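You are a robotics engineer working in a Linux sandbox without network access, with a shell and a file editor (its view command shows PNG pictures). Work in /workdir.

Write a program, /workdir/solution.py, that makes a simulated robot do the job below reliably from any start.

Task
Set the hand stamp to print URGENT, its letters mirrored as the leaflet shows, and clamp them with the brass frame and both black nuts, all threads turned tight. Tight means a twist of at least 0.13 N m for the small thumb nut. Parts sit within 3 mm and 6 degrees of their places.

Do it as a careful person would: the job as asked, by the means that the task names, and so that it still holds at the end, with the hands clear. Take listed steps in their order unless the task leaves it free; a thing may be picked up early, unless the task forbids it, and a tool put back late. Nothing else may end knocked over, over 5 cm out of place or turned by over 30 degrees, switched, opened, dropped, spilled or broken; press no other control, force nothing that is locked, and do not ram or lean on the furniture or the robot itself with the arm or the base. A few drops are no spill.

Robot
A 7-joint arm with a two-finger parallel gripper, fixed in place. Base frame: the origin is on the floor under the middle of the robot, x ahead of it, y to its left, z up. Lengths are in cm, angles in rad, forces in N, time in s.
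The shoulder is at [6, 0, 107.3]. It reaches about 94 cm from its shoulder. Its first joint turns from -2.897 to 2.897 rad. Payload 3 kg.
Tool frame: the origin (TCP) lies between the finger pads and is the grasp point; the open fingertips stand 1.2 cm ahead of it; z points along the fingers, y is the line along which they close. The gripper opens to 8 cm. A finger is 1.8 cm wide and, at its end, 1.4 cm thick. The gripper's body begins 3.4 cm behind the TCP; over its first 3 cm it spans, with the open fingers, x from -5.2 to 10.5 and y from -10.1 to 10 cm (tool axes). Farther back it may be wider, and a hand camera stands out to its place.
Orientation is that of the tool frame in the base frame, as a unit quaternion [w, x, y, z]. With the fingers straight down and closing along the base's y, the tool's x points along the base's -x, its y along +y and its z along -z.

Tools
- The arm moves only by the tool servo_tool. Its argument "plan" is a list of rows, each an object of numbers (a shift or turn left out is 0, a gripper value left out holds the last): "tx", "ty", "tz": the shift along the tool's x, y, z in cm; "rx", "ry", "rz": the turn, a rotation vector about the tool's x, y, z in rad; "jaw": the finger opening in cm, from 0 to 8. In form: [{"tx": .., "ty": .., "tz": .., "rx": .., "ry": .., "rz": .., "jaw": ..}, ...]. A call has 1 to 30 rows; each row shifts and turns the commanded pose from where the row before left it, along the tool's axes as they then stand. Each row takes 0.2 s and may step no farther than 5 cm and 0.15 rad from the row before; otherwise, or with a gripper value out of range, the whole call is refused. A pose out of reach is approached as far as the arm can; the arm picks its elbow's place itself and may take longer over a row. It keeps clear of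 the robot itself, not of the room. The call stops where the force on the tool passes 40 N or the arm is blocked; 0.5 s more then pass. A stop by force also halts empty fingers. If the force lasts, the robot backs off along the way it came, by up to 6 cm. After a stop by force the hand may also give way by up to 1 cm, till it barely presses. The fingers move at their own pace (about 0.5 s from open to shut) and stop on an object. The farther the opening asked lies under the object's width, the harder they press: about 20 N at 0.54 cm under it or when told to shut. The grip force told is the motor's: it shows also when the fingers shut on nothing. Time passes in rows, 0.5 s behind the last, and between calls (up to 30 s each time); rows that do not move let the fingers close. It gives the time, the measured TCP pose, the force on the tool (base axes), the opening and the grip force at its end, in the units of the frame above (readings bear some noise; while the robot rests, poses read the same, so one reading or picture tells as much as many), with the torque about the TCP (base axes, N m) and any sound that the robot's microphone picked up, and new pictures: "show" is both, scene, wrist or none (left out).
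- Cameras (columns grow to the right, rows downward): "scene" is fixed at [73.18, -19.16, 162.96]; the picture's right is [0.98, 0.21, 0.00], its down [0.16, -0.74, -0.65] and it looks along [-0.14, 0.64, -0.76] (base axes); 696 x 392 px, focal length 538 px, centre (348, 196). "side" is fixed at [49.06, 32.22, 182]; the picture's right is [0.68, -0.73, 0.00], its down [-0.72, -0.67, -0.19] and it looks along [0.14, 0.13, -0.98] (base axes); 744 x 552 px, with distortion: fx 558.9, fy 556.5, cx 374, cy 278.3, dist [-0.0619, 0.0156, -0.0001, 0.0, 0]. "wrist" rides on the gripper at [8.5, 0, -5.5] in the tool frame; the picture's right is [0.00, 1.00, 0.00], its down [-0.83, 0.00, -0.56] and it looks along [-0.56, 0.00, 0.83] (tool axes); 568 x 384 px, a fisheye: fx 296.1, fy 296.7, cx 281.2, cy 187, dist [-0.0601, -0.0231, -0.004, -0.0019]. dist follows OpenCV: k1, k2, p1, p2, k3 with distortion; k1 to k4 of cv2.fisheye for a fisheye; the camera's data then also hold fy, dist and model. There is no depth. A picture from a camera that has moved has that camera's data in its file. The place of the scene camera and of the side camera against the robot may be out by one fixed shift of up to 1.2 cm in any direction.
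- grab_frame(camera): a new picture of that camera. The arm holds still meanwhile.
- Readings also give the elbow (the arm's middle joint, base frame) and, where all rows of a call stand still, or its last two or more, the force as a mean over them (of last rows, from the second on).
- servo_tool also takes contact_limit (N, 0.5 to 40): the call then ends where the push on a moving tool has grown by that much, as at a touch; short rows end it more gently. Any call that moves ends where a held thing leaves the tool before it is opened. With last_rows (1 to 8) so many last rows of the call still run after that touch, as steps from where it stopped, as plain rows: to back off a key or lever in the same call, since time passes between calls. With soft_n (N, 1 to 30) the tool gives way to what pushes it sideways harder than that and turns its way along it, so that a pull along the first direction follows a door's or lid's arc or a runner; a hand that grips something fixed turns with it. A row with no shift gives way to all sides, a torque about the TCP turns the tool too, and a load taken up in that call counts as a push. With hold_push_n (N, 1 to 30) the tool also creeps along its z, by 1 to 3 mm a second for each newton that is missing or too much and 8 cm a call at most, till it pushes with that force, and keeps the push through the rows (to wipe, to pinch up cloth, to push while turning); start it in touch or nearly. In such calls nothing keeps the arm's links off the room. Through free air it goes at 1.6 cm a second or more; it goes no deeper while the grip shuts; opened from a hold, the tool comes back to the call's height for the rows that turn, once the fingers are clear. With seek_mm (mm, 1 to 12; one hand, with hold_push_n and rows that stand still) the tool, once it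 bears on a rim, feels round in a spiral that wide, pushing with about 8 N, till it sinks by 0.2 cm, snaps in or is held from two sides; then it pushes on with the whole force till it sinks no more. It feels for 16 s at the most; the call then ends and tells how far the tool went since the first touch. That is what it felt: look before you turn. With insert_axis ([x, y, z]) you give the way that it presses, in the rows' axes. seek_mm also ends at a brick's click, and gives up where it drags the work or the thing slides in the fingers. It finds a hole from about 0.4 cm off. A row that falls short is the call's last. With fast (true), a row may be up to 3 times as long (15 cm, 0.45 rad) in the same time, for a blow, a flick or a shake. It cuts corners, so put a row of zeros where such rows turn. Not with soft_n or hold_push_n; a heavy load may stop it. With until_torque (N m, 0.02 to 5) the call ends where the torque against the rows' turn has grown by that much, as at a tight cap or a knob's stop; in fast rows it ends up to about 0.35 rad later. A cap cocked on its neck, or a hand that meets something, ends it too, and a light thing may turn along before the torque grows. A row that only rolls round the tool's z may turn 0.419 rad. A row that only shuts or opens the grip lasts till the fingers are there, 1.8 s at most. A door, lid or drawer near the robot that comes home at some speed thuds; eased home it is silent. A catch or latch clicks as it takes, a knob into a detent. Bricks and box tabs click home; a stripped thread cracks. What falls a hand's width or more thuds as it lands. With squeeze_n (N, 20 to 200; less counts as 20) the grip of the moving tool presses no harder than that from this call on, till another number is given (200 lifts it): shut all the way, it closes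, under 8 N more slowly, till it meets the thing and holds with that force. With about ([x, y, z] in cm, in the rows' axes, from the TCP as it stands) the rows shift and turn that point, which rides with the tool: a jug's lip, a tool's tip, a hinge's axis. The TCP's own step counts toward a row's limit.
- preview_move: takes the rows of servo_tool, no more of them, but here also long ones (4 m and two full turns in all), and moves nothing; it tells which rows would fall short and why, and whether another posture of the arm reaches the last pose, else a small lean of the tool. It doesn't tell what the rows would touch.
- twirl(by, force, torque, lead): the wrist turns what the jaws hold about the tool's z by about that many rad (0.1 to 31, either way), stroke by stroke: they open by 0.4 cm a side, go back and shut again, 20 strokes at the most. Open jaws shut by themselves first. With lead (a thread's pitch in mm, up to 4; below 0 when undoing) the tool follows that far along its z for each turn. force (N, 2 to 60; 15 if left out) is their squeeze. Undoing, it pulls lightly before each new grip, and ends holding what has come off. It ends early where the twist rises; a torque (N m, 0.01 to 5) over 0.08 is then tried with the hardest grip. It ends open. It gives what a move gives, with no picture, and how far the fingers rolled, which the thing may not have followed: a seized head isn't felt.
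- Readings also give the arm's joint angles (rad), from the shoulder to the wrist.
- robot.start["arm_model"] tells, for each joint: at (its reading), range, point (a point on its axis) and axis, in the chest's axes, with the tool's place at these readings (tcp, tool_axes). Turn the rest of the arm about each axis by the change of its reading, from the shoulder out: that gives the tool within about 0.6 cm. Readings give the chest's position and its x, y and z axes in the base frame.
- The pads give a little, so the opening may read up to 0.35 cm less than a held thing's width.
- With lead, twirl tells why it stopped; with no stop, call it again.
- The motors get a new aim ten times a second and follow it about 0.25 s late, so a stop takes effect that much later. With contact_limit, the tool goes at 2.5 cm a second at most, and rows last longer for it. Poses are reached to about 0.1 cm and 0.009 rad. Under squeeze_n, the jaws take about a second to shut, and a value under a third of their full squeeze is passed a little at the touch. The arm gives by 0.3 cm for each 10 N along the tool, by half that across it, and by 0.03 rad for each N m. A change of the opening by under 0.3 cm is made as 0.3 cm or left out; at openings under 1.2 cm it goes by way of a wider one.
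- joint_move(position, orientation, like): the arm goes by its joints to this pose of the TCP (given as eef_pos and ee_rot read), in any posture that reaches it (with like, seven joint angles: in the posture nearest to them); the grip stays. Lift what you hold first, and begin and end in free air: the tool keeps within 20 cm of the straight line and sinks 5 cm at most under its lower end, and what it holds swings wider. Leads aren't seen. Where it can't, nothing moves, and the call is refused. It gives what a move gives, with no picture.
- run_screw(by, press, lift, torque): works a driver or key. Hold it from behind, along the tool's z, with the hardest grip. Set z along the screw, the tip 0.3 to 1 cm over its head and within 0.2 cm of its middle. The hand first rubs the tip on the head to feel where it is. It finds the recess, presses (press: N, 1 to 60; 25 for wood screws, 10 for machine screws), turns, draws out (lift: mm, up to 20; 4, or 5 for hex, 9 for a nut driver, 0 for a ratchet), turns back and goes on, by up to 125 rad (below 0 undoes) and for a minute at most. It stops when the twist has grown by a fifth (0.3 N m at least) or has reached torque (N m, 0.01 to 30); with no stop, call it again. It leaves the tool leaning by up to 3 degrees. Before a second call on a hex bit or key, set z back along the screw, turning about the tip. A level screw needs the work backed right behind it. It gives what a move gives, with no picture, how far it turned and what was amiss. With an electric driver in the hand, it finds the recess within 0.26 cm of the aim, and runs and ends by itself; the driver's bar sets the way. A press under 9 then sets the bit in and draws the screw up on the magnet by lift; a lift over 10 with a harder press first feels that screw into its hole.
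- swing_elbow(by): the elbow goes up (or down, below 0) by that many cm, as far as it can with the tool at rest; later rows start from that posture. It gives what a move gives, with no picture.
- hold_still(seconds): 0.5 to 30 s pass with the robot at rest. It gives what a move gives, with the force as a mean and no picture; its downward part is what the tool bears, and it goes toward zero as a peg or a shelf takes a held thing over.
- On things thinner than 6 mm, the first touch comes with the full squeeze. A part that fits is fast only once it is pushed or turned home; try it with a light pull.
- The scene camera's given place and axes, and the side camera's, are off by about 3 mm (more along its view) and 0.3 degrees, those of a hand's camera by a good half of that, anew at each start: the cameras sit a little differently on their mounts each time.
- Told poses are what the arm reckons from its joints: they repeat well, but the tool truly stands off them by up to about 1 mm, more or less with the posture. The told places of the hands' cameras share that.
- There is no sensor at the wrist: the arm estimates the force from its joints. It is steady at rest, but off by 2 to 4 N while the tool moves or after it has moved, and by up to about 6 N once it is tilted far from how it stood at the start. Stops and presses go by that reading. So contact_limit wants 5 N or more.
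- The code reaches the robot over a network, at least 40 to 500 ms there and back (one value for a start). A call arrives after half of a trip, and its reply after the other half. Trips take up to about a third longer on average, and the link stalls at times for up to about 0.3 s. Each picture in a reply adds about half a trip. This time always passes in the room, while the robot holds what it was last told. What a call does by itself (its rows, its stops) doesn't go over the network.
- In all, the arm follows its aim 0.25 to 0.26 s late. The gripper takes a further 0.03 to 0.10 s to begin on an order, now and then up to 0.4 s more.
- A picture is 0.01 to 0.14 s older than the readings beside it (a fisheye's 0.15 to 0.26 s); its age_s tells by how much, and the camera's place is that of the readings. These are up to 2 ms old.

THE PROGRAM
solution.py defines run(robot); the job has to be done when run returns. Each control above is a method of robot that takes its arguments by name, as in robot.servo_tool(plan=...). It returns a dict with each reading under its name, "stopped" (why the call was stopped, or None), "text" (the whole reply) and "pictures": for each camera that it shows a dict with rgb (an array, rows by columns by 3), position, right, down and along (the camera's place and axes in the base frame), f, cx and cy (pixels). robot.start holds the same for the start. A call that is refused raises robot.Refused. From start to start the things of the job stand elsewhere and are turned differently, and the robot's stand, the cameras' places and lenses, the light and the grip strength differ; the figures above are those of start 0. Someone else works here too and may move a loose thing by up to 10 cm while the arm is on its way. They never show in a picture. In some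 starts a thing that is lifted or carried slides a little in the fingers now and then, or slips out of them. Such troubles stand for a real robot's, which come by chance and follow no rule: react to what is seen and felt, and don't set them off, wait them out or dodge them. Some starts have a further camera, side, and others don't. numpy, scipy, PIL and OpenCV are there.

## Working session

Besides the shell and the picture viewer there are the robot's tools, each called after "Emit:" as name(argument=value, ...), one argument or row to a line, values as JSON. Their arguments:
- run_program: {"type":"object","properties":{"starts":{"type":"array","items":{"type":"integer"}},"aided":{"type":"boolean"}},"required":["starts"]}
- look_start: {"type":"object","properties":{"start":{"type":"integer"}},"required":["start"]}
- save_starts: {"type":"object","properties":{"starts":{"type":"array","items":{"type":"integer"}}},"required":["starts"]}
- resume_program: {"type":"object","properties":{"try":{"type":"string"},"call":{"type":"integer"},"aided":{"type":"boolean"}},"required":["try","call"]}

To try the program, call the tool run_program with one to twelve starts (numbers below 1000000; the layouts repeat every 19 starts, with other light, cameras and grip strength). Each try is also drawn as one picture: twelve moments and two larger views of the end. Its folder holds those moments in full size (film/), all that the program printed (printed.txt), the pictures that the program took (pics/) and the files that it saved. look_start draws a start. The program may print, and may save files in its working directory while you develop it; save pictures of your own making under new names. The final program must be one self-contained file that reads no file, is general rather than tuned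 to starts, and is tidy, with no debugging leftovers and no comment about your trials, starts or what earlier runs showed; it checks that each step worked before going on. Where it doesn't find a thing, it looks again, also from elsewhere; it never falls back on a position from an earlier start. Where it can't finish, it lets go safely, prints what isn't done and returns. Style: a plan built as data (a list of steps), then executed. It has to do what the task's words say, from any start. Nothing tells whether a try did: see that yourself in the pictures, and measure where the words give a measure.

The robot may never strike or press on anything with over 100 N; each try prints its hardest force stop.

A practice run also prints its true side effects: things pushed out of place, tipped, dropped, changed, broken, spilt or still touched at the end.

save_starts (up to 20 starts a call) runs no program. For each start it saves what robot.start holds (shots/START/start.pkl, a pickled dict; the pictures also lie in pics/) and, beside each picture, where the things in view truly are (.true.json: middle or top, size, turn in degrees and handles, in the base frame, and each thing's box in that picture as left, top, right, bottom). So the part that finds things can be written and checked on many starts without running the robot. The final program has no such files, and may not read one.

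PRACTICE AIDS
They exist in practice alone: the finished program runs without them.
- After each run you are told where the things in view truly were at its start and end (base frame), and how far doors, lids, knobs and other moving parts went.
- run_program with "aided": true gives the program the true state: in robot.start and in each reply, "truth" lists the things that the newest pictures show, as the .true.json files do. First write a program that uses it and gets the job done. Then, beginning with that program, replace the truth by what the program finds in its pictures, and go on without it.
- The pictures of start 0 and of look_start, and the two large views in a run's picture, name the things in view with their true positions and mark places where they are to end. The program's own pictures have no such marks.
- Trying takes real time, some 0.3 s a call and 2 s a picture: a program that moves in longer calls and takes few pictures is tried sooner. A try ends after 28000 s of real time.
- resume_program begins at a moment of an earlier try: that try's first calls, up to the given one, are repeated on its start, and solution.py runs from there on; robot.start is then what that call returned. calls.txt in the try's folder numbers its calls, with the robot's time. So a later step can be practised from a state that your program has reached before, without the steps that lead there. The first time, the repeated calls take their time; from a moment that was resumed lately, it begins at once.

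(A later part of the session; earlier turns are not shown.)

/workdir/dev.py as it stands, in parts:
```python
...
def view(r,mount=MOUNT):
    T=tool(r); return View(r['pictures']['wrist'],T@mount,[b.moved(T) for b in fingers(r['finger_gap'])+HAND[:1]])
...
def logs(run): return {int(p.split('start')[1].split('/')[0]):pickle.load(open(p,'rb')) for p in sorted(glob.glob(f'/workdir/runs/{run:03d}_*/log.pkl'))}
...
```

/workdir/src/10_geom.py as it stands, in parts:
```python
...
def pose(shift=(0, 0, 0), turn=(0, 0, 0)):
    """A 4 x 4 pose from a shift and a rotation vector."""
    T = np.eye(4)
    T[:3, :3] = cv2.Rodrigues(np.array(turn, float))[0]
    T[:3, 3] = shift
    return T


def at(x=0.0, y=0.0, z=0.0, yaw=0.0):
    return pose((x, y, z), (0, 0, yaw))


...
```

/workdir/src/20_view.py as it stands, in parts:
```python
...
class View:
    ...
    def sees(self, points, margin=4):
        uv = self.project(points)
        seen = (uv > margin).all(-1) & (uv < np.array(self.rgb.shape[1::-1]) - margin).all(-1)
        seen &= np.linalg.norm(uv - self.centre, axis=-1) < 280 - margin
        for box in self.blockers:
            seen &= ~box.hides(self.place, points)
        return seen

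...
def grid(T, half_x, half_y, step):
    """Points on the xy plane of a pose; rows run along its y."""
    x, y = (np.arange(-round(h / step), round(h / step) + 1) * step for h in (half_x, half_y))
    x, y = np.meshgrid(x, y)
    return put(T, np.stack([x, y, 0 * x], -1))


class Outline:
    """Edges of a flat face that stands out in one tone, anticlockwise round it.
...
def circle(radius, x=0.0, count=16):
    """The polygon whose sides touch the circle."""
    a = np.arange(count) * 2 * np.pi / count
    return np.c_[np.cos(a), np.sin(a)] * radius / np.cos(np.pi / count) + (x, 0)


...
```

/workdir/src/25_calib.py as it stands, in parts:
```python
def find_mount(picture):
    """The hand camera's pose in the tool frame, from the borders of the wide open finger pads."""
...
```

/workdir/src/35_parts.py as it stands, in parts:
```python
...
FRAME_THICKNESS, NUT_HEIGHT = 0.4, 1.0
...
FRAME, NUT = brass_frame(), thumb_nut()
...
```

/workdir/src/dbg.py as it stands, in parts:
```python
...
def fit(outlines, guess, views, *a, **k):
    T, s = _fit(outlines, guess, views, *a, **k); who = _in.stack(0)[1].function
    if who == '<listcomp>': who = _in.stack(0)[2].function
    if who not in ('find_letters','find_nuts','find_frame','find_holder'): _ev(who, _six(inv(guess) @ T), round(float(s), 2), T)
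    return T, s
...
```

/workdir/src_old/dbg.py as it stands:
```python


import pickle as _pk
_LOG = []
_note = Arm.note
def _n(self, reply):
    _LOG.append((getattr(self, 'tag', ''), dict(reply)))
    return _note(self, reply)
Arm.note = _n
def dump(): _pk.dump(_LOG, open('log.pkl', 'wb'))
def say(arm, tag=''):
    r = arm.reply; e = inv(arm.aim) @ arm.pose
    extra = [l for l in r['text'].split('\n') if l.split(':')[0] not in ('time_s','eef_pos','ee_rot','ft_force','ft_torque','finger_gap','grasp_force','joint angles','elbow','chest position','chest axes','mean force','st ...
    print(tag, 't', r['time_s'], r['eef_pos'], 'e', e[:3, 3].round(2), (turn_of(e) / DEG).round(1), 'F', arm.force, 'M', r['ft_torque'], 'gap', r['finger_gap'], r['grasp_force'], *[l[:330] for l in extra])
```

```bash
cd /workdir && cat > nt.py <<'E'
from dev import *
import collections
def nutsamples():
    M={s:find_mount(logs(r)[s][0][1]['pictures']['wrist']) for r,s in ((21,44),(21,48),(28,22),(28,24),(28,27),(28,31),(21,70),(20,38),(20,45))}
    out=[]
    for run in (20,21,22,25,28,29,31):
        for s,L in logs(run).items():
            if s not in M: continue
            for i,(t,r) in enumerate(L):
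                if not r.get('pictures') or 'wrist' not in r['pictures'] or i==0: continue
                v=view(r,M[s])
                for th in r.get('truth',[]):
                    if 'nut' in th['name'] and 'centre' in th and th['centre'][2]>70 and th['tilt'] in (0,180):
                        c=np.array(th['centre']); ray=v.place-c; d=np.linalg.norm(ray)
                        held=np.linalg.norm(c-r['eef_pos'])<1.8 and r['grasp_force']>5
                        if (held or v.sees(grid(pose(c),1.2,1.2,1.2)).all()) and d<min(30,1.9*ray[2]):
                            cat=('held' if held else 'table' if c[2]<75 else 'tip' if c[2]>83.4 else 'tight')+(' near' if d<16 else ' far')+(' top' if d<1.15*ray[2] else ' obl')
                            out.append((cat,v,c))
    return out
if __name__=='__main__':
    S=nutsamples()
    hole=Outline([circle(0.27, count=12)], NUT_HEIGHT, 'blue', -1)
    V={'old':NUT.outlines,'wall':[Outline([circle(1.07)],1,'wood',-1,wall=1.0)],'wall+hole':[Outline([circle(1.07)],1,'wood',-1,wall=1.0),hole]}
    for name,o in V.items():
        R=collections.defaultdict(list)
        for cat,v,c in S:
            P=at(*c[:2],c[2]-0.5); sp=(1,1,0,0,0,0) if 'table' in cat or 'held' in cat else (0.1,0.1,0.3,0,0,0)
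            T,sh=fit(o,P@at(0.08,-0.05),[v],sp,(6,3,2,2)); e=T[:3,3]-P[:3,3]; u=(v.place-c)[:2]; u/=np.linalg.norm(u)
            R[cat].append((sh,e[:2]@u,np.cross(np.r_[u,0],e)[2],e[2]))
        print(name)
        for cat in sorted(R):
            a=np.array(R[cat]); print(f'  {cat:16}{len(a):4} share',np.percentile(a[:,0],[5,50]).round(2),'mean',a[:,1:].mean(0).round(2),'sd',a[:,1:].std(0).round(2))
E
python3 nt.py
```

```text
old
  held near obl     24 share [ 0.460  0.580] mean [-0.040  0.010  0.000] sd [ 0.050  0.040  0.000]
  held near top     11 share [ 0.400  0.620] mean [ 0.010  0.010  0.000] sd [ 0.030  0.040  0.000]
  table far obl     89 share [ 0.640  0.820] mean [ 0.060  0.000  0.000] sd [ 0.070  0.060  0.000]
  table far top     67 share [ 0.680  0.860] mean [ 0.020 -0.000  0.000] sd [ 0.060  0.050  0.000]
  table near obl    27 share [ 0.540  0.640] mean [ 0.010 -0.010  0.000] sd [ 0.050  0.040  0.000]
  table near top    28 share [ 0.450  0.710] mean [-0.010 -0.000  0.000] sd [ 0.040  0.040  0.000]
  tight far obl      7 share [ 0.490  0.570] mean [-0.090 -0.040 -0.120] sd [ 0.010  0.010  0.050]
  tight far top      6 share [ 0.220  0.320] mean [ 0.030 -0.030 -0.040] sd [ 0.030  0.020  0.040]
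  tight near obl     6 share [ 0.380  0.460] mean [-0.020  0.010 -0.080] sd [ 0.070  0.030  0.060]
  tight near top     7 share [ 0.580  0.710] mean [-0.040  0.030 -0.360] sd [ 0.030  0.030  0.130]
  tip near obl      13 share [ 0.430  0.500] mean [ 0.010  0.010 -0.010] sd [ 0.070  0.020  0.080]
  tip near top      10 share [ 0.590  0.710] mean [-0.010  0.020 -0.140] sd [ 0.030  0.030  0.120]
wall
  held near obl     24 share [ 0.000  0.000] mean [-0.060  0.010  0.000] sd [ 0.090  0.040  0.000]
  held near top     11 share [ 0.000  0.430] mean [ 0.020 -0.010  0.000] sd [ 0.070  0.040  0.000]
  table far obl     89 share [ 0.000  0.000] mean [-0.130  0.010  0.000] sd [ 0.150  0.080  0.000]
  table far top     67 share [ 0.000  0.500] mean [-0.040  0.000  0.000] sd [ 0.120  0.060  0.000]
  table near obl    27 share [ 0.000  0.000] mean [-0.050 -0.010  0.000] sd [ 0.080  0.050  0.000]
  table near top    28 share [ 0.000  0.410] mean [ 0.030 -0.000  0.000] sd [ 0.050  0.040  0.000]
  tight far obl      7 share [ 0.000  0.000] mean [-0.150 -0.050  0.050] sd [ 0.030  0.030  0.090]
  tight far top      6 share [ 0.280  0.410] mean [ 0.030  0.030  0.010] sd [ 0.030  0.040  0.050]
  tight near obl     6 share [ 0.560  0.590] mean [-0.050  0.030 -0.090] sd [ 0.060  0.030  0.060]
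  tight near top     7 share [ 0.680  0.940] mean [-0.050  0.020 -0.350] sd [ 0.030  0.030  0.120]
  tip near obl      13 share [ 0.440  0.500] mean [-0.020  0.030 -0.080] sd [ 0.060  0.050  0.040]
  tip near top      10 share [ 0.620  0.780] mean [-0.030  0.020 -0.180] sd [ 0.040  0.030  0.120]
wall+hole
  held near obl     24 share [ 0.450  0.500] mean [-0.040  0.010  0.000] sd [ 0.050  0.040  0.000]
  held near top     11 share [ 0.480  0.580] mean [ 0.010  0.010  0.000] sd [ 0.030  0.040  0.000]
  table far obl     89 share [ 0.460  0.640] mean [ 0.030 -0.000  0.000] sd [ 0.070  0.060  0.000]
  table far top     67 share [ 0.540  0.680] mean [ 0.010  0.000  0.000] sd [ 0.050  0.050  0.000]
  table near obl    27 share [ 0.430  0.500] mean [-0.010 -0.010  0.000] sd [ 0.050  0.040  0.000]
  table near top    28 share [ 0.440  0.570] mean [-0.010 -0.000  0.000] sd [ 0.040  0.040  0.000]
  tight far obl      7 share [ 0.400  0.460] mean [-0.150 -0.050  0.030] sd [ 0.010  0.010  0.050]
  tight far top      6 share [ 0.200  0.270] mean [-0.040  0.000  0.010] sd [ 0.030  0.030  0.090]
  tight near obl     6 share [ 0.310  0.460] mean [-0.080  0.010 -0.060] sd [ 0.100  0.030  0.120]
  tight near top     7 share [ 0.540  0.710] mean [-0.050  0.030 -0.400] sd [ 0.030  0.030  0.140]
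  tip near obl      13 share [ 0.520  0.570] mean [ 0.010  0.010 -0.000] sd [ 0.060  0.030  0.070]
  tip near top      10 share [ 0.620  0.700] mean [-0.030  0.020 -0.170] sd [ 0.040  0.030  0.140]
```

```bash
cd /workdir && ls && wc -l src/*.py && cat b.sh && cat tail.py && cat src/dbg.py
```

```text
b.sh
base.py
cam.py
cut10.py
cut11.py
dev.py
ed.py
edge.py
ev.py
ex1.py
ex2.py
ex3.py
ex4.py
ex5.py
ex6.py
ex7.py
fal.py
glyphs.pkl
hs.py
inhand.py
lay.py
lst.py
m1.py
m2.py
m3.py
m4.py
m5.py
m6.py
m7.py
m8.py
mkfresh.py
mkres.py
mont.py
nt.py
pics
replay.py
res.py
runs
shots
show.py
solution.py
src
src_bak1
src_old
start0
t.py
tail.py
v
x1.py
x10.py
x11.py
x2.py
x3.py
x4.py
x5.py
x6.py
x7.py
x8.py
x9.py
xl.py
  122 src/10_geom.py
  192 src/20_view.py
   22 src/25_calib.py
  122 src/30_arm.py
  192 src/35_parts.py
  146 src/40_find.py
  179 src/50_bench.py
  278 src/60_hand.py
  239 src/70_job.py
   41 src/90_run.py
   67 src/dbg.py
 1600 total
cat src/[0-9]*.py src/dbg.py "$@" tail.py > solution.py; python3 -c "import solution"

_run = run
def run(robot):
    try: _run(robot)
    finally: dump()


import pickle as _pk, inspect as _in, time as _tm, traceback as _tb
_LOG = []; _EV = []; _TAG = ['']
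_note = Arm.note
def _n(self, reply):
    _LOG.append((_TAG[0], dict(reply)))
    if reply.get('stopped'): _ev('stop', reply['stopped'][:70], reply['eef_pos'], reply['ft_force'], reply['ft_torque'][2])
    return _note(self, reply)
Arm.note = _n
def _six(T): return np.r_[T[:3,3],turn_of(T)/DEG].round(2).tolist()
def _ev(*a): _EV.append((len(_LOG)-1, _LOG[-1][1]['time_s'], _TAG[0], *a))
_fit = fit
def fit(outlines, guess, views, *a, **k):
    T, s = _fit(outlines, guess, views, *a, **k); who = _in.stack(0)[1].function
    if who == '<listcomp>': who = _in.stack(0)[2].function
    if who not in ('find_letters','find_nuts','find_frame','find_holder'): _ev(who, _six(inv(guess) @ T), round(float(s), 2), T)
    return T, s
def _wrap(name, info):
    f = getattr(Job, name)
    def g(self, *a, **k):
        _ev(name, *info(self, *a)); return f(self, *a, **k)
    setattr(Job, name, g)
def _g(grip): s = split(grip.tool); return f'grip x{s[0]:.1f} yaw{wrap(s[3])/DEG:.0f} lean{s[5]/DEG:.0f} skew{(np.array(grip.skew)/DEG).round().tolist() if any(grip.skew) else 0}'
_wrap('take', lambda s, p, g, P: (p.kind.name, _g(g), _six(s.bench.local(P))))
_wrap('shift', lambda s, p, g: (p.kind.name,))
_wrap('set_down', lambda s, P: (_six(s.bench.local(P)),))
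_wrap('release', lambda s, *a: (_six(s.bench.local(s.arm.pose @ s.held)), s.arm.reply['ft_force']))
_wrap('search', lambda s, k, p: (k.name, put(inv(s.bench.holder), p).round(1).tolist()))
_mf = match_fallen
def match_fallen(*a):
    r = _mf(*a)
    if r[0] > 0.4 or len(a[3]) != 20: _ev('match', round(r[0], 2), r[1].name, _six(r[2]))
    return r
_at = attempt
def attempt(job, name, action, *a):
    def act(job, *a):
        try: action(job, *a)
        except (Trouble, job.robot.Refused) as t: _ev('TROUBLE', str(t)[:80]); raise
    return _at(job, name, act, *a)
_tw = Job.twist_borne
def _t(self, stroke):
    r = _tw(self, stroke); _ev('twist', None if r is None else round(float(r), 2), [q['finger_gap'] for _, q in _LOG[-10:-1]], _LOG[-2][1]['grasp_force']); return r
Job.twist_borne = _t
_co = carry_out
def carry_out(job, name, *a):
    b = job.bench
    if b: _ST.append((name, len(_LOG) - 1 + len(_PV), dict(mount=job.mount, aim=job.arm.aim, holder=b.holder, frame=b.map_frame, wood=b.wood.astype('u1'), paper=b.paper.astype('u1'), leaflet=(b.leaflet.T, b.leaflet.half), clutter=b.clutter.astype('f4'), parts=[(p.kind.name, p.pose, p.fitted, p.seen_from) for p in b.parts])))
    _TAG[0] = name; _JOB[:] = [job]; return _co(job, name, *a)
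_JOB = []; _ST = []
def restore(job, s):
    job.mount = s['mount']; job.arm.aim = s['aim']; b = job.bench = Bench(s['frame'] @ at(0, 6, HOLDER_HEIGHT)); b.holder = s['holder']
    b.wood, b.paper, b.clutter = s['wood'] * 1.0, s['paper'] * 1.0, s['clutter'] * 1.0; b.leaflet.T, b.leaflet.half = s['leaflet']
    K = [NUT, FRAME, FRAME_REST, *KINDS.values()]; K += [f for k in K if k is not FRAME_REST for f in fallen_kinds(k)]
    b.parts = [Part({k.name: k for k in K}[n], *r) for n, *r in s['parts']]
def dump():
    _pk.dump(_LOG, open('log.pkl', 'wb')); _pk.dump(_EV, open('ev.pkl', 'wb'))
    print('t', _LOG[-1][1]['time_s'], 'calls', len(_LOG), 'cpu', round(_tm.process_time()))
_PV = []
_re = Arm.reaches
def _r(self, *p):
    ok = _re(self, *p); _PV.append(ok)
    if not ok: _ev('preview no', _six(p[-1]))
    return ok
Arm.reaches = _r
_d = dump
def dump(): _pk.dump(_PV, open('pv.pkl', 'wb')); _pk.dump(_ST, open('st.pkl', 'wb')); _d()
```

```bash
cd /workdir && cat src/10_geom.py src/20_view.py src/25_calib.py
```

```text
import copy
import functools
import itertools
from dataclasses import dataclass

import cv2
import numpy as np
from scipy import ndimage
from scipy.spatial.transform import Rotation

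DEG = np.pi / 180


class Trouble(Exception):
    """A step did not work out."""


# ---------------------------------------------------------------- poses

def pose(shift=(0, 0, 0), turn=(0, 0, 0)):
    """A 4 x 4 pose from a shift and a rotation vector."""
    T = np.eye(4)
    T[:3, :3] = cv2.Rodrigues(np.array(turn, float))[0]
    T[:3, 3] = shift
    return T


def at(x=0.0, y=0.0, z=0.0, yaw=0.0):
    return pose((x, y, z), (0, 0, yaw))


def raised(T, by):
    return at(z=by) @ T


def inv(T):
    return np.linalg.inv(T)


def put(T, points):
    return np.asarray(points, float) @ T[:3, :3].T + T[:3, 3]


def turn_of(T):
    return Rotation.from_matrix(T[:3, :3]).as_rotvec()


def yaw_of(T):
    return np.arctan2(T[1, 0], T[0, 0])


def tilt_of(T):
    return np.arccos(np.clip(T[2, 2], -1, 1))


def apart(A, B):
    return np.linalg.norm(A[:3, 3] - B[:3, 3])


def level(T, z):
    """The pose set upright at height z."""
    return at(T[0, 3], T[1, 3], z, yaw_of(T))


def wrap(angle):
    return (angle + np.pi) % (2 * np.pi) - np.pi


class Box:
    """A box, given by its spans along the axes of a pose."""

    def __init__(self, xs, ys, zs, T=np.eye(4)):
        spans = np.array([xs, ys, zs], float)
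        self.half = np.abs(spans[:, 1] - spans[:, 0]) / 2
        self.T = T @ pose(spans.mean(1))

    def moved(self, T):
        return Box(*np.outer(self.half, (-1, 1)), T @ self.T)

    def grown(self, by):
        return Box(*np.outer(self.half + by, (-1, 1)), self.T)

    def local(self, points):
        return (points - self.T[:3, 3]) @ self.T[:3, :3]

    def distance(self, points):
        out = np.abs(self.local(points)) - self.half
        return np.linalg.norm(np.maximum(out, 0), axis=-1) + np.minimum(out.max(-1), 0)

    def skin(self, step):
        """Points all over the box."""
        axes = [np.linspace(-h, h, int(np.ceil(2 * h / step)) + 1) for h in self.half]
        grid = np.stack(np.meshgrid(*axes), -1).reshape(-1, 3)
        return put(self.T, grid[(np.abs(grid) > self.half - 1e-6).any(1)])

    def hides(self, eye, points):
        """Which points the box hides from the eye."""
        a = self.local(eye)
        d = self.local(points) - a + 1e-9
        t0, t1 = (-self.half - a) / d, (self.half - a) / d
        enter, leave = np.minimum(t0, t1).max(-1), np.maximum(t0, t1).min(-1)
        return (enter < leave) & (leave > 0) & (enter < 0.995)


# ---------------------------------------------------------------- the hand

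TIP = 1.2
DOWN = pose(turn=(0, np.pi, 0))
MOUNT = pose((8.5, 0, -5.5), (0, -0.5976, 0)) @ at(yaw=np.pi / 2)
HAND = [Box((-2.6, 2.6), (-10.1, 10.1), (-11, -3.4)), Box((-5.3, -2.6), (-1.7, 1.7), (-9, -3.9))]
STALK = [Box((2.6, 10.6), (-1.8, 1.8), (-11, -3.9)), Box((-6, 6), (-9, 9), (-24, -11))]


def fingers(gap):
    """The two fingers as boxes in the tool frame."""
    boxes = []
    for side in (-1, 1):
        y = side * (gap / 2 + np.array([0, 1.4, 0.7, 2.1, 2.7]))
        boxes += [Box((-0.9, 0.9), y[[0, 1]], (-0.75, TIP)),
                  Box((-1.0, 1.0), y[[2, 3]], (-1.6, -0.75)),
                  Box((-1.05, 1.05), y[[2, 4]], (-3.4, -1.6))]
    return boxes


# ---------------------------------------------------------------- pictures

TONES = {
    'grey': lambda r, g, b: (r + g + b) / 3,
    'blue': lambda r, g, b: b,
    'red': lambda r, g, b: 200 * (r - g) / (r + g + 10),
    'brass': lambda r, g, b: 400 * (g - 0.6 * r - 0.4 * b) / (r + g + 10),
    'pale': lambda r, g, b: 200 * (3 * g - 2.2 * r - 0.8 * b) / (r + g + 10),
    'wood': lambda r, g, b: 200 * (r - b) / (r + b + 40),
}


class View:
    """A picture of the hand's fisheye camera, with what hides the scene from it."""

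    def __init__(self, picture, eye, blockers=()):
        self.rgb = picture['rgb'].astype(np.float32)
        self.focal = np.array([picture['f'], picture['fy']])
        self.centre = np.array([picture['cx'], picture['cy']])
        self.lens = np.r_[picture['dist'][::-1], 1]
        self.eye = eye
        self.place = eye[:3, 3]
        self.blockers = list(blockers)
        self.tones = {}

    def behind(self, boxes):
        """The same picture with more things in the way."""
        view = copy.copy(self)
        view.blockers = self.blockers + list(boxes)
        return view

    def tone(self, name):
        if name not in self.tones:
            self.tones[name] = TONES[name](*np.moveaxis(self.rgb, 2, 0))
        return self.tones[name]

    def project(self, points):
        q = (points - self.place) @ self.eye[:3, :3]
        r = np.hypot(q[..., 0], q[..., 1]) + 1e-9
        angle = np.minimum(np.arctan2(r, q[..., 2]), 1.3)
        return self.centre + self.focal * q[..., :2] * (angle * np.polyval(self.lens, angle ** 2) / r)[..., None]

    def on_plane(self, pixels, z):
        """Where the pixels' rays meet the level plane at height z."""
        q = (np.asarray(pixels, float) - self.centre) / self.focal
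        r = np.linalg.norm(q, axis=-1, keepdims=True) + 1e-9
        angle = r
        for _ in range(8):
            angle = r / np.polyval(self.lens, np.minimum(angle, 1.3) ** 2)
        rays = np.concatenate([q / r * np.sin(angle), np.cos(angle)], -1) @ self.eye[:3, :3].T
        return self.place + rays * (z - self.place[2]) / np.minimum(rays[..., 2:], -0.05)

    def sees(self, points, margin=4):
        uv = self.project(points)
        seen = (uv > margin).all(-1) & (uv < np.array(self.rgb.shape[1::-1]) - margin).all(-1)
        seen &= np.linalg.norm(uv - self.centre, axis=-1) < 280 - margin
        for box in self.blockers:
            seen &= ~box.hides(self.place, points)
        return seen

    def sample(self, tone, uv):
        return ndimage.map_coordinates(self.tone(tone), [uv[..., 1], uv[..., 0]], order=1, mode='nearest')


def grid(T, half_x, half_y, step):
    """Points on the xy plane of a pose; rows run along its y."""
    x, y = (np.arange(-round(h / step), round(h / step) + 1) * step for h in (half_x, half_y))
    x, y = np.meshgrid(x, y)
    return put(T, np.stack([x, y, 0 * x], -1))


class Outline:
    """Edges of a flat face that stands out in one tone, anticlockwise round it.

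    With a wall, the face is the top of a prism that shows in the same tone all over."""

    def __init__(self, loops, z, tone, sign=1, wall=0.0, step=0.25, trim=0.15):
        self.loops = [np.array(loop, float) for loop in loops]
        self.z, self.tone, self.sign, self.wall = z, tone, sign, wall
        points, along = [], []
        for loop in self.loops:
            for a, b in zip(loop, np.roll(loop, -1, 0)):
                length = np.linalg.norm(b - a)
                count = int(max(length - 2 * trim, 0) / step) + 1
                for s in length / 2 + (np.arange(count) - (count - 1) / 2) * step:
                    points.append([*(a + (b - a) * s / length), z])
                    along.append([*(b - a) / length, 0])
        self.points, self.along = np.array(points), np.array(along)
        self.out = np.cross(self.along, [0, 0, 1])
        self.mask = np.zeros((400, 400), np.uint8)
        cv2.fillPoly(self.mask, [np.int32(np.round(loop * 100 + 200)) for loop in self.loops], 1)

    def covers(self, points, eye):
        """Whether the prism is seen from the eye (own frame) in line with these points."""
        covered = np.zeros(points.shape[:-1], bool)
        for z in np.linspace(self.z - self.wall, self.z, 4):
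            q = eye[:2] + (points - eye)[..., :2] * (z - eye[2]) / (points[..., 2:] - eye[2])
            q = np.clip(np.round(q * 100 + 200), 0, 399).astype(int)
            covered |= self.mask[q[..., 1], q[..., 0]] > 0
        return covered

    def visible(self, eye):
        """The points of the silhouette, seen from the eye (own frame), and which of them count."""
        points = self.points.copy()
        if not self.wall:
            return points, np.full(len(points), eye[2] > self.z)
        points[((eye - points) * self.out).sum(1) > 0, 2] -= self.wall
        clear = ~self.covers(points + 0.03 * self.out, eye) & ~self.covers(points + 0.1 * self.out, eye)
        return points, clear & (eye[2] > self.z)


def rectangle(x, y):
    return [(-x, -y), (x, -y), (x, y), (-x, y)]


def circle(radius, x=0.0, count=16):
    """The polygon whose sides touch the circle."""
    a = np.arange(count) * 2 * np.pi / count
    return np.c_[np.cos(a), np.sin(a)] * radius / np.cos(np.pi / count) + (x, 0)


def find_edges(view, tone, sign, points, along, out, reach):
    """For each model point, the steepest fall of the tone across its edge, within reach pixels."""
    uv = view.project(points)
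    tangent = view.project(points + 0.01 * along) - uv
    normal = tangent[:, ::-1] * [1, -1] / (np.linalg.norm(tangent, axis=1, keepdims=True) + 1e-12)
    normal *= np.sign(((view.project(points + 0.01 * out) - uv) * normal).sum(1, keepdims=True))
    s = np.arange(-reach - 2, reach + 2.01, 0.25)
    slope = 4 * ndimage.gaussian_filter1d(view.sample(tone, uv[:, None] + s[:, None] * normal[:, None]), 3, order=1)
    slope = -sign * slope if sign else np.abs(slope)
    k = np.argmax((slope * (1 - 0.4 * (s / reach) ** 2))[:, 8:-8], 1) + 8
    i = np.arange(len(k))
    for _ in range(2):
        k = np.clip(k + np.argmax([slope[i, k - 1], slope[i, k] + 1e-6, slope[i, k + 1]], 0) - 1, 7, len(s) - 8)
    a, b, c = slope[i, k - 1], slope[i, k], slope[i, k + 1]
    offset = s[k] + 0.25 * np.clip((a - c) / (2 * (a - 2 * b + c) - 1e-9), -1, 1)
    return uv + offset[:, None] * normal, normal, np.where((b >= a) & (b >= c), b, 0)


def solve(residuals, spread, start=None, rounds=4):
    """Robust least squares on pixel residuals, with each unknown held near 0 by its spread."""
    spread = np.asarray(spread, float)
    free = np.flatnonzero(spread)
    x = np.zeros(len(spread)) if start is None else start.copy()
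    r = residuals(x)
    J = np.array([(residuals(x + 1e-4 * np.eye(len(x))[k]) - r) / 1e-4 for k in free]).T
    for _ in range(rounds):
        weight = 1 / (1 + (r / max(0.3, 1.5 * np.median(np.abs(r)))) ** 2)
        prior = 1 / spread[free] ** 2
        step = np.linalg.solve((J.T * weight) @ J + np.diag(prior), -(J.T * weight) @ r - prior * x[free])
        x[free] += step
        r = r + J @ step
    return x, r


FLAT = (1, 1, 0, 0, 0, 0.3)
RAISED = (1, 1, 0.5, 0, 0, 0.3)
FREE = (1, 1, 0.5, 0.2, 0.2, 0.3)


def fit(outlines, guess, views, spread=FLAT, reaches=(5, 3, 2, 2), floor=4):
    """Moves a model from its guessed pose onto the edges in the views.

    The spread tells how far each of its own six axes may give. Returns the pose and the share of
    the visible edge points that agree with it."""
    x, share = np.zeros(7), 0.0
    T = guess
    for reach in reaches:
        found, expected = [], 0
        for view, line in itertools.product(views, outlines):
            points, ok = line.visible(put(inv(T), view.place))
            ok = ok & view.sees(put(T, points))
            if not ok.any():
                continue
            expected += ok.sum()
            uv, normal, strength = find_edges(view, line.tone, line.sign, put(T, points[ok]),
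                                              line.along[ok] @ T[:3, :3].T, line.out[ok] @ T[:3, :3].T, reach)
            good = strength > floor
            found.append((view, points[ok][good], uv[good], normal[good]))
        if sum(len(f[1]) for f in found) < 10:
            return T, 0.0

        def residuals(x):
            moved = guess @ pose(x[:3], x[3:6])
            return np.concatenate([((v.project(put(moved, p)) - uv) * n).sum(1) for v, p, uv, n in found]) + x[6]

        x, r = solve(residuals, (*spread, 0.3), x)
        T = guess @ pose(x[:3], x[3:6])
        share = (np.abs(r) < 0.8).sum() / expected
    return T, share


def find_mount(picture):
    """The hand camera's pose in the tool frame, from the borders of the wide open finger pads."""
    points, along, out = [], [], []
    for side, s in itertools.product((-1, 1), np.linspace(-0.6, 0.6, 12)):
        points += [(0.95, side * (4.885 - 0.017 * s), 0.3 + s), (s, side * 4.74, -0.645)]
        along += [(0, 0, 1), (1, 0, 0)]
        out += [(0, side, 0)] * 2
    points, along, out = (np.array(a, float) for a in (points, along, out))

    def view(x):
        return View(picture, pose(x[:3]) @ MOUNT @ pose(turn=x[3:]))

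    x = np.zeros(6)
    for reach in (14, 8, 3, 2):
        uv, normal, strength = find_edges(view(x), 'grey', -1, points, along, out, reach)
        good = strength > 4
        if good.sum() < 30:
            return None
        x, r = solve(lambda x: ((view(x).project(points) - uv) * normal).sum(1)[good], [1] * 3 + [0.003] * 3, x)
    return view(x).eye if np.percentile(np.abs(r), 80) < 0.7 else None
```

```bash
cd /workdir && cat src/30_arm.py src/35_parts.py
```

```text
# ---------------------------------------------------------------- the arm

SHOULDER = np.array([6.0, 0.0, 107.3])


def bearing(point):
    return np.arctan2(point[1] - SHOULDER[1], point[0] - SHOULDER[0])


def stretch(T):
    """How far from the shoulder the wrist has to be for a tool pose."""
    flange = put(T, (0, 0, -20.7)) - SHOULDER
    along = flange @ T[:3, 2]
    return np.hypot(along, np.sqrt(flange @ flange - along ** 2) - 8.8)


def split(T):
    """A tool pose as place, twist and lean; the twist is counted as the last joint can take it."""
    R = (T @ DOWN)[:3, :3]
    axis = np.cross([0, 0, 1], R[2])
    lean = -axis / (np.linalg.norm(axis) + 1e-12) * np.arccos(np.clip(R[2, 2], -1, 1))
    twist = yaw_of(T @ DOWN @ pose(turn=-lean))
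    middle = bearing(T[:3, 3]) + 45 * DEG
    return np.r_[T[:3, 3], middle + wrap(twist - middle), lean[:2]]


def join(v):
    return at(*v[:4]) @ pose(turn=(v[4], v[5], 0)) @ DOWN


def twist_of(T):
    return split(T)[3]


def within_reach(T):
    return stretch(T) < 70.6 and abs(twist_of(T) - bearing(T[:3, 3]) - 45 * DEG) < 157 * DEG


def between(A, B, step=4.0, turn=0.13):
    """Tool poses from A (left out) to B, a row apart."""
    a, b = split(A), split(B)
    n = max(np.linalg.norm((b - a)[:3]) / step, np.linalg.norm((b - a)[3:]) * 1.1 / turn)
    return [join(a + (b - a) * s) for s in np.linspace(0, 1, int(n) + 2)[1:]]


def rows_through(start, steps):
    """The rows for a list of tool poses and finger openings, and the pose at their end."""
    rows = []
    for step in steps:
        if np.isscalar(step):
            rows.append({'jaw': float(step)})
        else:
            D = inv(start) @ step
            values = np.r_[D[:3, 3], turn_of(D)].round(6).tolist()
            rows.append(dict(zip(('tx', 'ty', 'tz', 'rx', 'ry', 'rz'), values)))
            start = step
    return rows, start


class Arm:
    """Moves the tool to poses in the base frame and keeps the newest readings."""

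    def __init__(self, robot):
        self.robot = robot
        self.note(robot.start)
        self.aim = self.pose

    def note(self, reply):
        self.reply = reply
        self.pose = pose(reply['eef_pos'], Rotation.from_quat(np.roll(reply['ee_rot'], -1)).as_rotvec())
        self.gap = reply['finger_gap']
        return reply

    def follow(self, steps, jaw=None, **options):
        """Runs through tool poses and finger openings; tells whether it got to the end."""
        for first in range(0, len(steps), 30):
            rows, end = rows_through(self.aim, steps[first:first + 30])
            if jaw is not None:
                rows[0]['jaw'], jaw = float(jaw), None
            reply = self.note(self.robot.servo_tool(plan=rows, **options))
            if reply['stopped'] or 'out of reach' in reply['text']:
                self.aim = self.pose
                return False
            self.aim = end
        return True

    def move(self, *poses, step=4.0, **options):
        """Goes through the poses in straight lines, pausing at each."""
        path = []
        for A, B in zip((self.aim, *poses), poses):
            path += between(A, B, step) + [B]
        return self.follow(path, **options)

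    def settle(self, T, **options):
        """Goes to a pose and corrects the aim until the tool reads it closely."""
        arrived = self.move(T, **options)
        for _ in range(3):
            miss = inv(self.pose) @ T
            off = np.linalg.norm(miss[:3, 3])
            if not arrived or off > 0.35 or (off < 0.04 and np.linalg.norm(turn_of(miss)) < 0.005):
                break
            arrived = self.move(self.aim @ miss, **options)
        return arrived

    def take_up_drift(self):
        """Relative rows add up small errors: draws the reckoned aim toward the measured pose."""
        self.aim = join((split(self.aim) + split(self.pose)) / 2)

    def jaws(self, opening):
        self.follow([opening, self.aim, self.aim])

    def picture(self):
        self.follow([self.aim], show='wrist')
        return self.reply['pictures']['wrist']

    def reaches(self, *poses):
        path = []
        for A, B in zip((self.aim, *poses), poses):
            path += between(A, B, 25, 0.9)
        return 'fall short' not in self.robot.preview_move(plan=rows_through(self.aim, path)[0])['text']


# ---------------------------------------------------------------- the things of the job

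# The blocks' widths and the corners of their raised, mirrored letters (x, y in 0.1 mm).
LETTERS = {
    'U': (1.8, [[-77, 75, -77, -17, -70, -39, -51, -60, -17, -73, 17, -73, 51, -60, 70, -39, 77, -17, 77, 75,
                 49, 75, 49, -19, 38, -34, 16, -45, -16, -45, -38, -34, -49, -19, -49, 75]]),
    'R': (1.7, [[72, 74, -11, 74, -40, 68, -64, 50, -72, 26, -61, 2, -33, -16, -19, -14, -71, -74, -37, -74,
                 13, -19, 44, -19, 44, -74, 72, -74], [44, 46, 44, 9, -18, 9, -47, 27, -19, 46]]),
    'G': (1.9, [[-82, 8, -81, -30, -64, -54, -30, -72, 12, -74, 51, -62, 76, -36, 82, 5, 74, 40, 46, 65, 6, 75,
                 -35, 70, -70, 49, -53, 29, -19, 46, 17, 46, 45, 33, 54, 12, 51, -27, 26, -44, -11, -47,
                 -38, -37, -48, -22, -3, -20, -3, 8]]),
    'E': (1.5, [[-61, 75, -61, 47, 32, 47, 32, 17, -46, 17, -46, -11, 32, -11, 32, -47, -61, -47, -61, -75,
                 61, -75, 61, 75]]),
    'N': (2.0, [[-86, 74, -86, -74, -62, -74, 59, 36, 59, -74, 86, -74, 86, 74, 62, 74, -59, -36, -59, 74]]),
    'T': (1.6, [[-67, 75, -67, 47, -14, 47, -14, -75, 14, -75, 14, 47, 67, 47, 67, 75]]),
    'F': (1.4, [[-55, 75, -55, 47, 28, 47, 28, 15, -41, 15, -41, -13, 28, -13, 28, -75, 55, -75, 55, 75]]),
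    'C': (1.8, [[-55, -58, -20, -73, 15, -73, 48, -58, 68, -32, 71, 4, 66, 36, 42, 62, 7, 75, -30, 72, -67, 48,
                 -49, 32, -14, 49, 21, 44, 41, 27, 44, -1, 40, -28, 18, -44, -11, -48, -34, -41]]),
}
WORD = 'URGENT'

# The holder's frame lies in the middle of its top face, x to the right and y away from the robot.
TABLE = 74.0
HOLDER_HEIGHT = 8.2
CHANNEL_END, CHANNEL_DEPTH = 5.3, 0.8
STUD_X, STUD_HEIGHT = 7.95, 1.2
FRAME_THICKNESS, NUT_HEIGHT = 0.4, 1.0
NUT_LEVELS = (FRAME_THICKNESS, STUD_HEIGHT - 0.35, 1.6)     # on the frame, a stud's tip or the letters
HOLDER_FACE = Outline([rectangle(9.3, 1.8)], 0, 'blue')
STAND = [Box((-9.3, 9.3), (-1.8, 1.8), (-0.6, 0)),
         Box((-10.4, 10.4), (-2.9, 2.9), (-HOLDER_HEIGHT, -0.6)),
         Box((-12.3, 12.3), (-1.5, 1.5), (-HOLDER_HEIGHT, -6.5))]
STAND += [Box((x - 0.2, x + 0.2), (-0.2, 0.2), (0, STUD_HEIGHT)) for x in (-STUD_X, STUD_X)]
LEAFLET_WIDTH, LEAFLET_HEIGHT, LEAFLET_LEAN = 42.0, 29.7, 26 * DEG

PAD = grid(pose((0, 0, 0.3), (np.pi / 2, 0, 0)), 0.9, 0.9, 0.05).reshape(-1, 3)


def pinch(point, bite, yaw, lean=0.0):
    """The tool pose whose pads reach down by bite below a point and are centred there (angles in degrees)."""
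    T = at(yaw=yaw * DEG) @ pose(turn=(0, lean * DEG, 0)) @ DOWN
    pad = put(T, PAD)
    low = pad[:, 2].min()
    middle = pad[pad[:, 2] < low + bite].mean(0)
    return pose(point - np.r_[middle[:2], low + bite]) @ T


PLAY = 1.2      # how much wider than a part the fingers open round it
TIPPING = 70 * DEG


@dataclass(eq=False)
class Grip:
    """A tool pose in a part's frame, with the part's width between the pads."""
    tool: np.ndarray
    width: float
    cost: float = 0.0
    across: bool = True     # the fingers close across the holder
    skew: tuple = (0, 0, 0)  # the turn that they give the part as they close

    def turned(self, P):
        """The pose that a part at P has once it is gripped."""
        return P @ pose(self.tool[:3, 3], self.skew) @ pose(-self.tool[:3, 3])

    @property
    def opening(self):
        return self.width + PLAY + min(1.0, 3 * np.linalg.norm(self.skew))


@dataclass(eq=False)
class Kind:
    """The make of a part; its frame lies in the middle of its underside."""
    name: str
    shape: list
    outlines: list
    turns: tuple            # the turns that leave it looking the same
    grips: list             # with which it can be fitted
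    rough_grips: list       # with which it can only be moved on the table
    least_share: float = 0.4    # of its edges that must agree with a picture
    spread: tuple = FLAT
    upright: 'Kind' = None  # what it is once it is stood up again, if it has fallen over

    def skin(self):
        return np.vstack([box.skin(0.4) for box in self.shape])

    def boxes(self, T):
        return [box.moved(T) for box in self.shape]


@dataclass(eq=False)
class Part:
    kind: Kind
    pose: np.ndarray
    fitted: bool = False
    seen_from: float = 0.0
    turns: float = 0.0      # that a nut has been given on its stud
    upside_down: bool = False   # a nut looks the same either way up, but has its thread at one end only

    @property
    def tipping_grips(self):
        """The grips for turning the part toward upright; none if it is upright."""
        return self.kind.grips if self.kind.upright else NUT_TIPPING if self.upside_down else []


def rough_grips(top, bite, widths):
    """Grips from all sides on a small part; the skew ones turn it into line as they close."""
    grips = []
    for yaw, lean, skew, roll in itertools.product((0, 90, 180, 270), (0, 20, 40, -15), (0, -15, 15, -30, 30, 44), (0, -9, 9)):
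        turn = turn_of(at(yaw=(yaw + skew) * DEG) @ pose(turn=(roll * DEG, 0, 0)) @ at(yaw=-yaw * DEG))
        cost = max(lean / 40, -lean / 10) + abs(skew) / 15 + abs(roll) / 5
        grips.append(Grip(pinch((0, 0, top), bite, yaw, lean), widths[yaw % 180 == 0], cost, skew=turn))
    return grips


def tipping_grips(point, bite, width):
    """Grips from which the hand can tip a part by TIPPING so that its +x side comes up."""
    return [Grip(pinch(point, bite, yaw, lean), width) for yaw, lean in ((0, 45), (180, -25))]


def letter_block(letter):
    width, loops = LETTERS[letter]
    xs = (-width / 2, width / 2)
    shape = [Box(xs, (-1.2, 1.2), (0, 0.8)), Box(xs, (-0.9, 0.9), (0.8, 2.2)),
             Box((0.15 - width / 2, width / 2 - 0.15), (-0.75, 0.75), (2.2, 2.4))]
    glyph = Outline([np.reshape(loop, (-1, 2)) / 100 for loop in loops], 2.4, 'red', wall=0.2, step=0.1, trim=0.06)
    grips = [Grip(pinch((min(0, width - 1.85) / 2, 0, 2.2), 0.9, yaw), 1.8) for yaw in (0, 180)]
    grips += [Grip(pinch((0, 0, 2.2), 0.66, yaw, lean), width, 1 + lean / 30, False)
              for yaw, lean in ((90, 0), (-90, 0), (-90, 20), (-90, 35))]
    turns = (0, np.pi) if letter == 'N' else (0,)
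    return Kind(letter, shape, [glyph], turns, grips, rough_grips(2.2, 0.9, (width, 1.8)), 0.6)


def brass_frame():
    zs = (0, FRAME_THICKNESS)
    shape = [Box(side * np.array([5.3, 9.3]), (-1.8, 1.8), zs) for side in (-1, 1)]
    shape += [Box((-5.3, 5.3), side * np.array([0.93, 1.8]), zs) for side in (-1, 1)]
    loops = [rectangle(9.3, 1.8), rectangle(5.31, 0.93)[::-1]]
    loops += [circle(0.25, x, 8)[::-1] for x in (-STUD_X, STUD_X)]
    grips = [Grip(pinch((x, 0, FRAME_THICKNESS), 0.8, yaw), 3.6, abs(x) / 4) for x in (0, -2.5, 2.5) for yaw in (0, 180)]
    grips += [Grip(pinch((x, 0, FRAME_THICKNESS), 0.65, yaw, 34), 4.0, 2, False) for x in (-7.3, 7.3) for yaw in (-90, 90)]
    return Kind('frame', shape, [Outline(loops, FRAME_THICKNESS, 'brass')], (0, np.pi), grips, grips, 0.4, (1, 1, 0.3, 0.005, 0.01, 0.1))


def thumb_nut():
    shape = [Box((-1.07, 1.07), (-1.07, 1.07), (0, NUT_HEIGHT))]
    outlines = [Outline([circle(1.07)], NUT_HEIGHT, 'wood', -1), Outline([circle(0.27, count=12)], NUT_HEIGHT, 'blue', -1)]
    grips = [Grip(pinch((0, 0, NUT_HEIGHT), 0.72, yaw, lean), 2.14, lean / 30)
             for yaw, lean in ((0, 0), (90, 0), (180, 0), (255, 25), (255, 45))]
    return Kind('nut', shape, outlines, tuple(np.arange(24) * 15 * DEG), grips, grips, 0.4, (1, 1, 0, 0, 0, 0))


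FRAME, NUT = brass_frame(), thumb_nut()
NUT_TIPPING = tipping_grips((0.25, 0, NUT_HEIGHT), 0.7, 2.14)
FRAME_REST = Kind('rest', [Box((-7.2, 7.2), (-2.7, 2.7), (-1.4, 0))], [], (0,), [], [])
KINDS = {letter: letter_block(letter) for letter in LETTERS}


def fallen(kind, way, shape, tilt, yaw, grip_x, grip_width):
    """A part that has tipped over toward +x by tilt degrees; its grips are those for standing it up."""
    T = pose(turn=(0, tilt * DEG, 0)) @ at(yaw=yaw * DEG)
    points = put(T, np.vstack([box.skin(3) for box in shape]))
    low, high = points.min(0), points.max(0)
    length, width, height = high - low
    T = pose(-np.r_[(low + high)[:2] / 2, low[2]]) @ T
    bite = max(1.0, height - 0.7)
    grips = tipping_grips((grip_x, 0, height), bite, grip_width)
    turns = (0, np.pi) if way == 'face' else (0,)
    return Kind(f'{kind.name} on its {way}', [box.moved(T) for box in shape], [], turns, grips,
                rough_grips(height, bite, (length, width)), upright=kind)


@functools.cache
def fallen_kinds(kind):
    """The ways in which a part can lie after a fall."""
    if kind is FRAME:
        return []
    if kind is NUT:
        disc = [Box((-1.0, 1.0), (-0.45, 0.45), (0, NUT_HEIGHT), at(yaw=k * np.pi / 4)) for k in range(4)]
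        return [fallen(kind, 'rim', disc, 90, 0, 0.3, 2.14)]
    width = LETTERS[kind.name][0]
    return [fallen(kind, 'side', kind.shape, 90, 0, 0.7, 1.8),
            fallen(kind, 'back', kind.shape, 102, 90, 0.45, width),
            fallen(kind, 'face', kind.shape, 180, 90, 0.45, width)]


def home_of(letter):
    """A letter's pose in the holder's frame, with the row closed up to the right."""
    before = sum(LETTERS[other][0] for other in WORD[:WORD.index(letter)])
    return at(CHANNEL_END - before - LETTERS[letter][0] / 2, 0, -CHANNEL_DEPTH)
```

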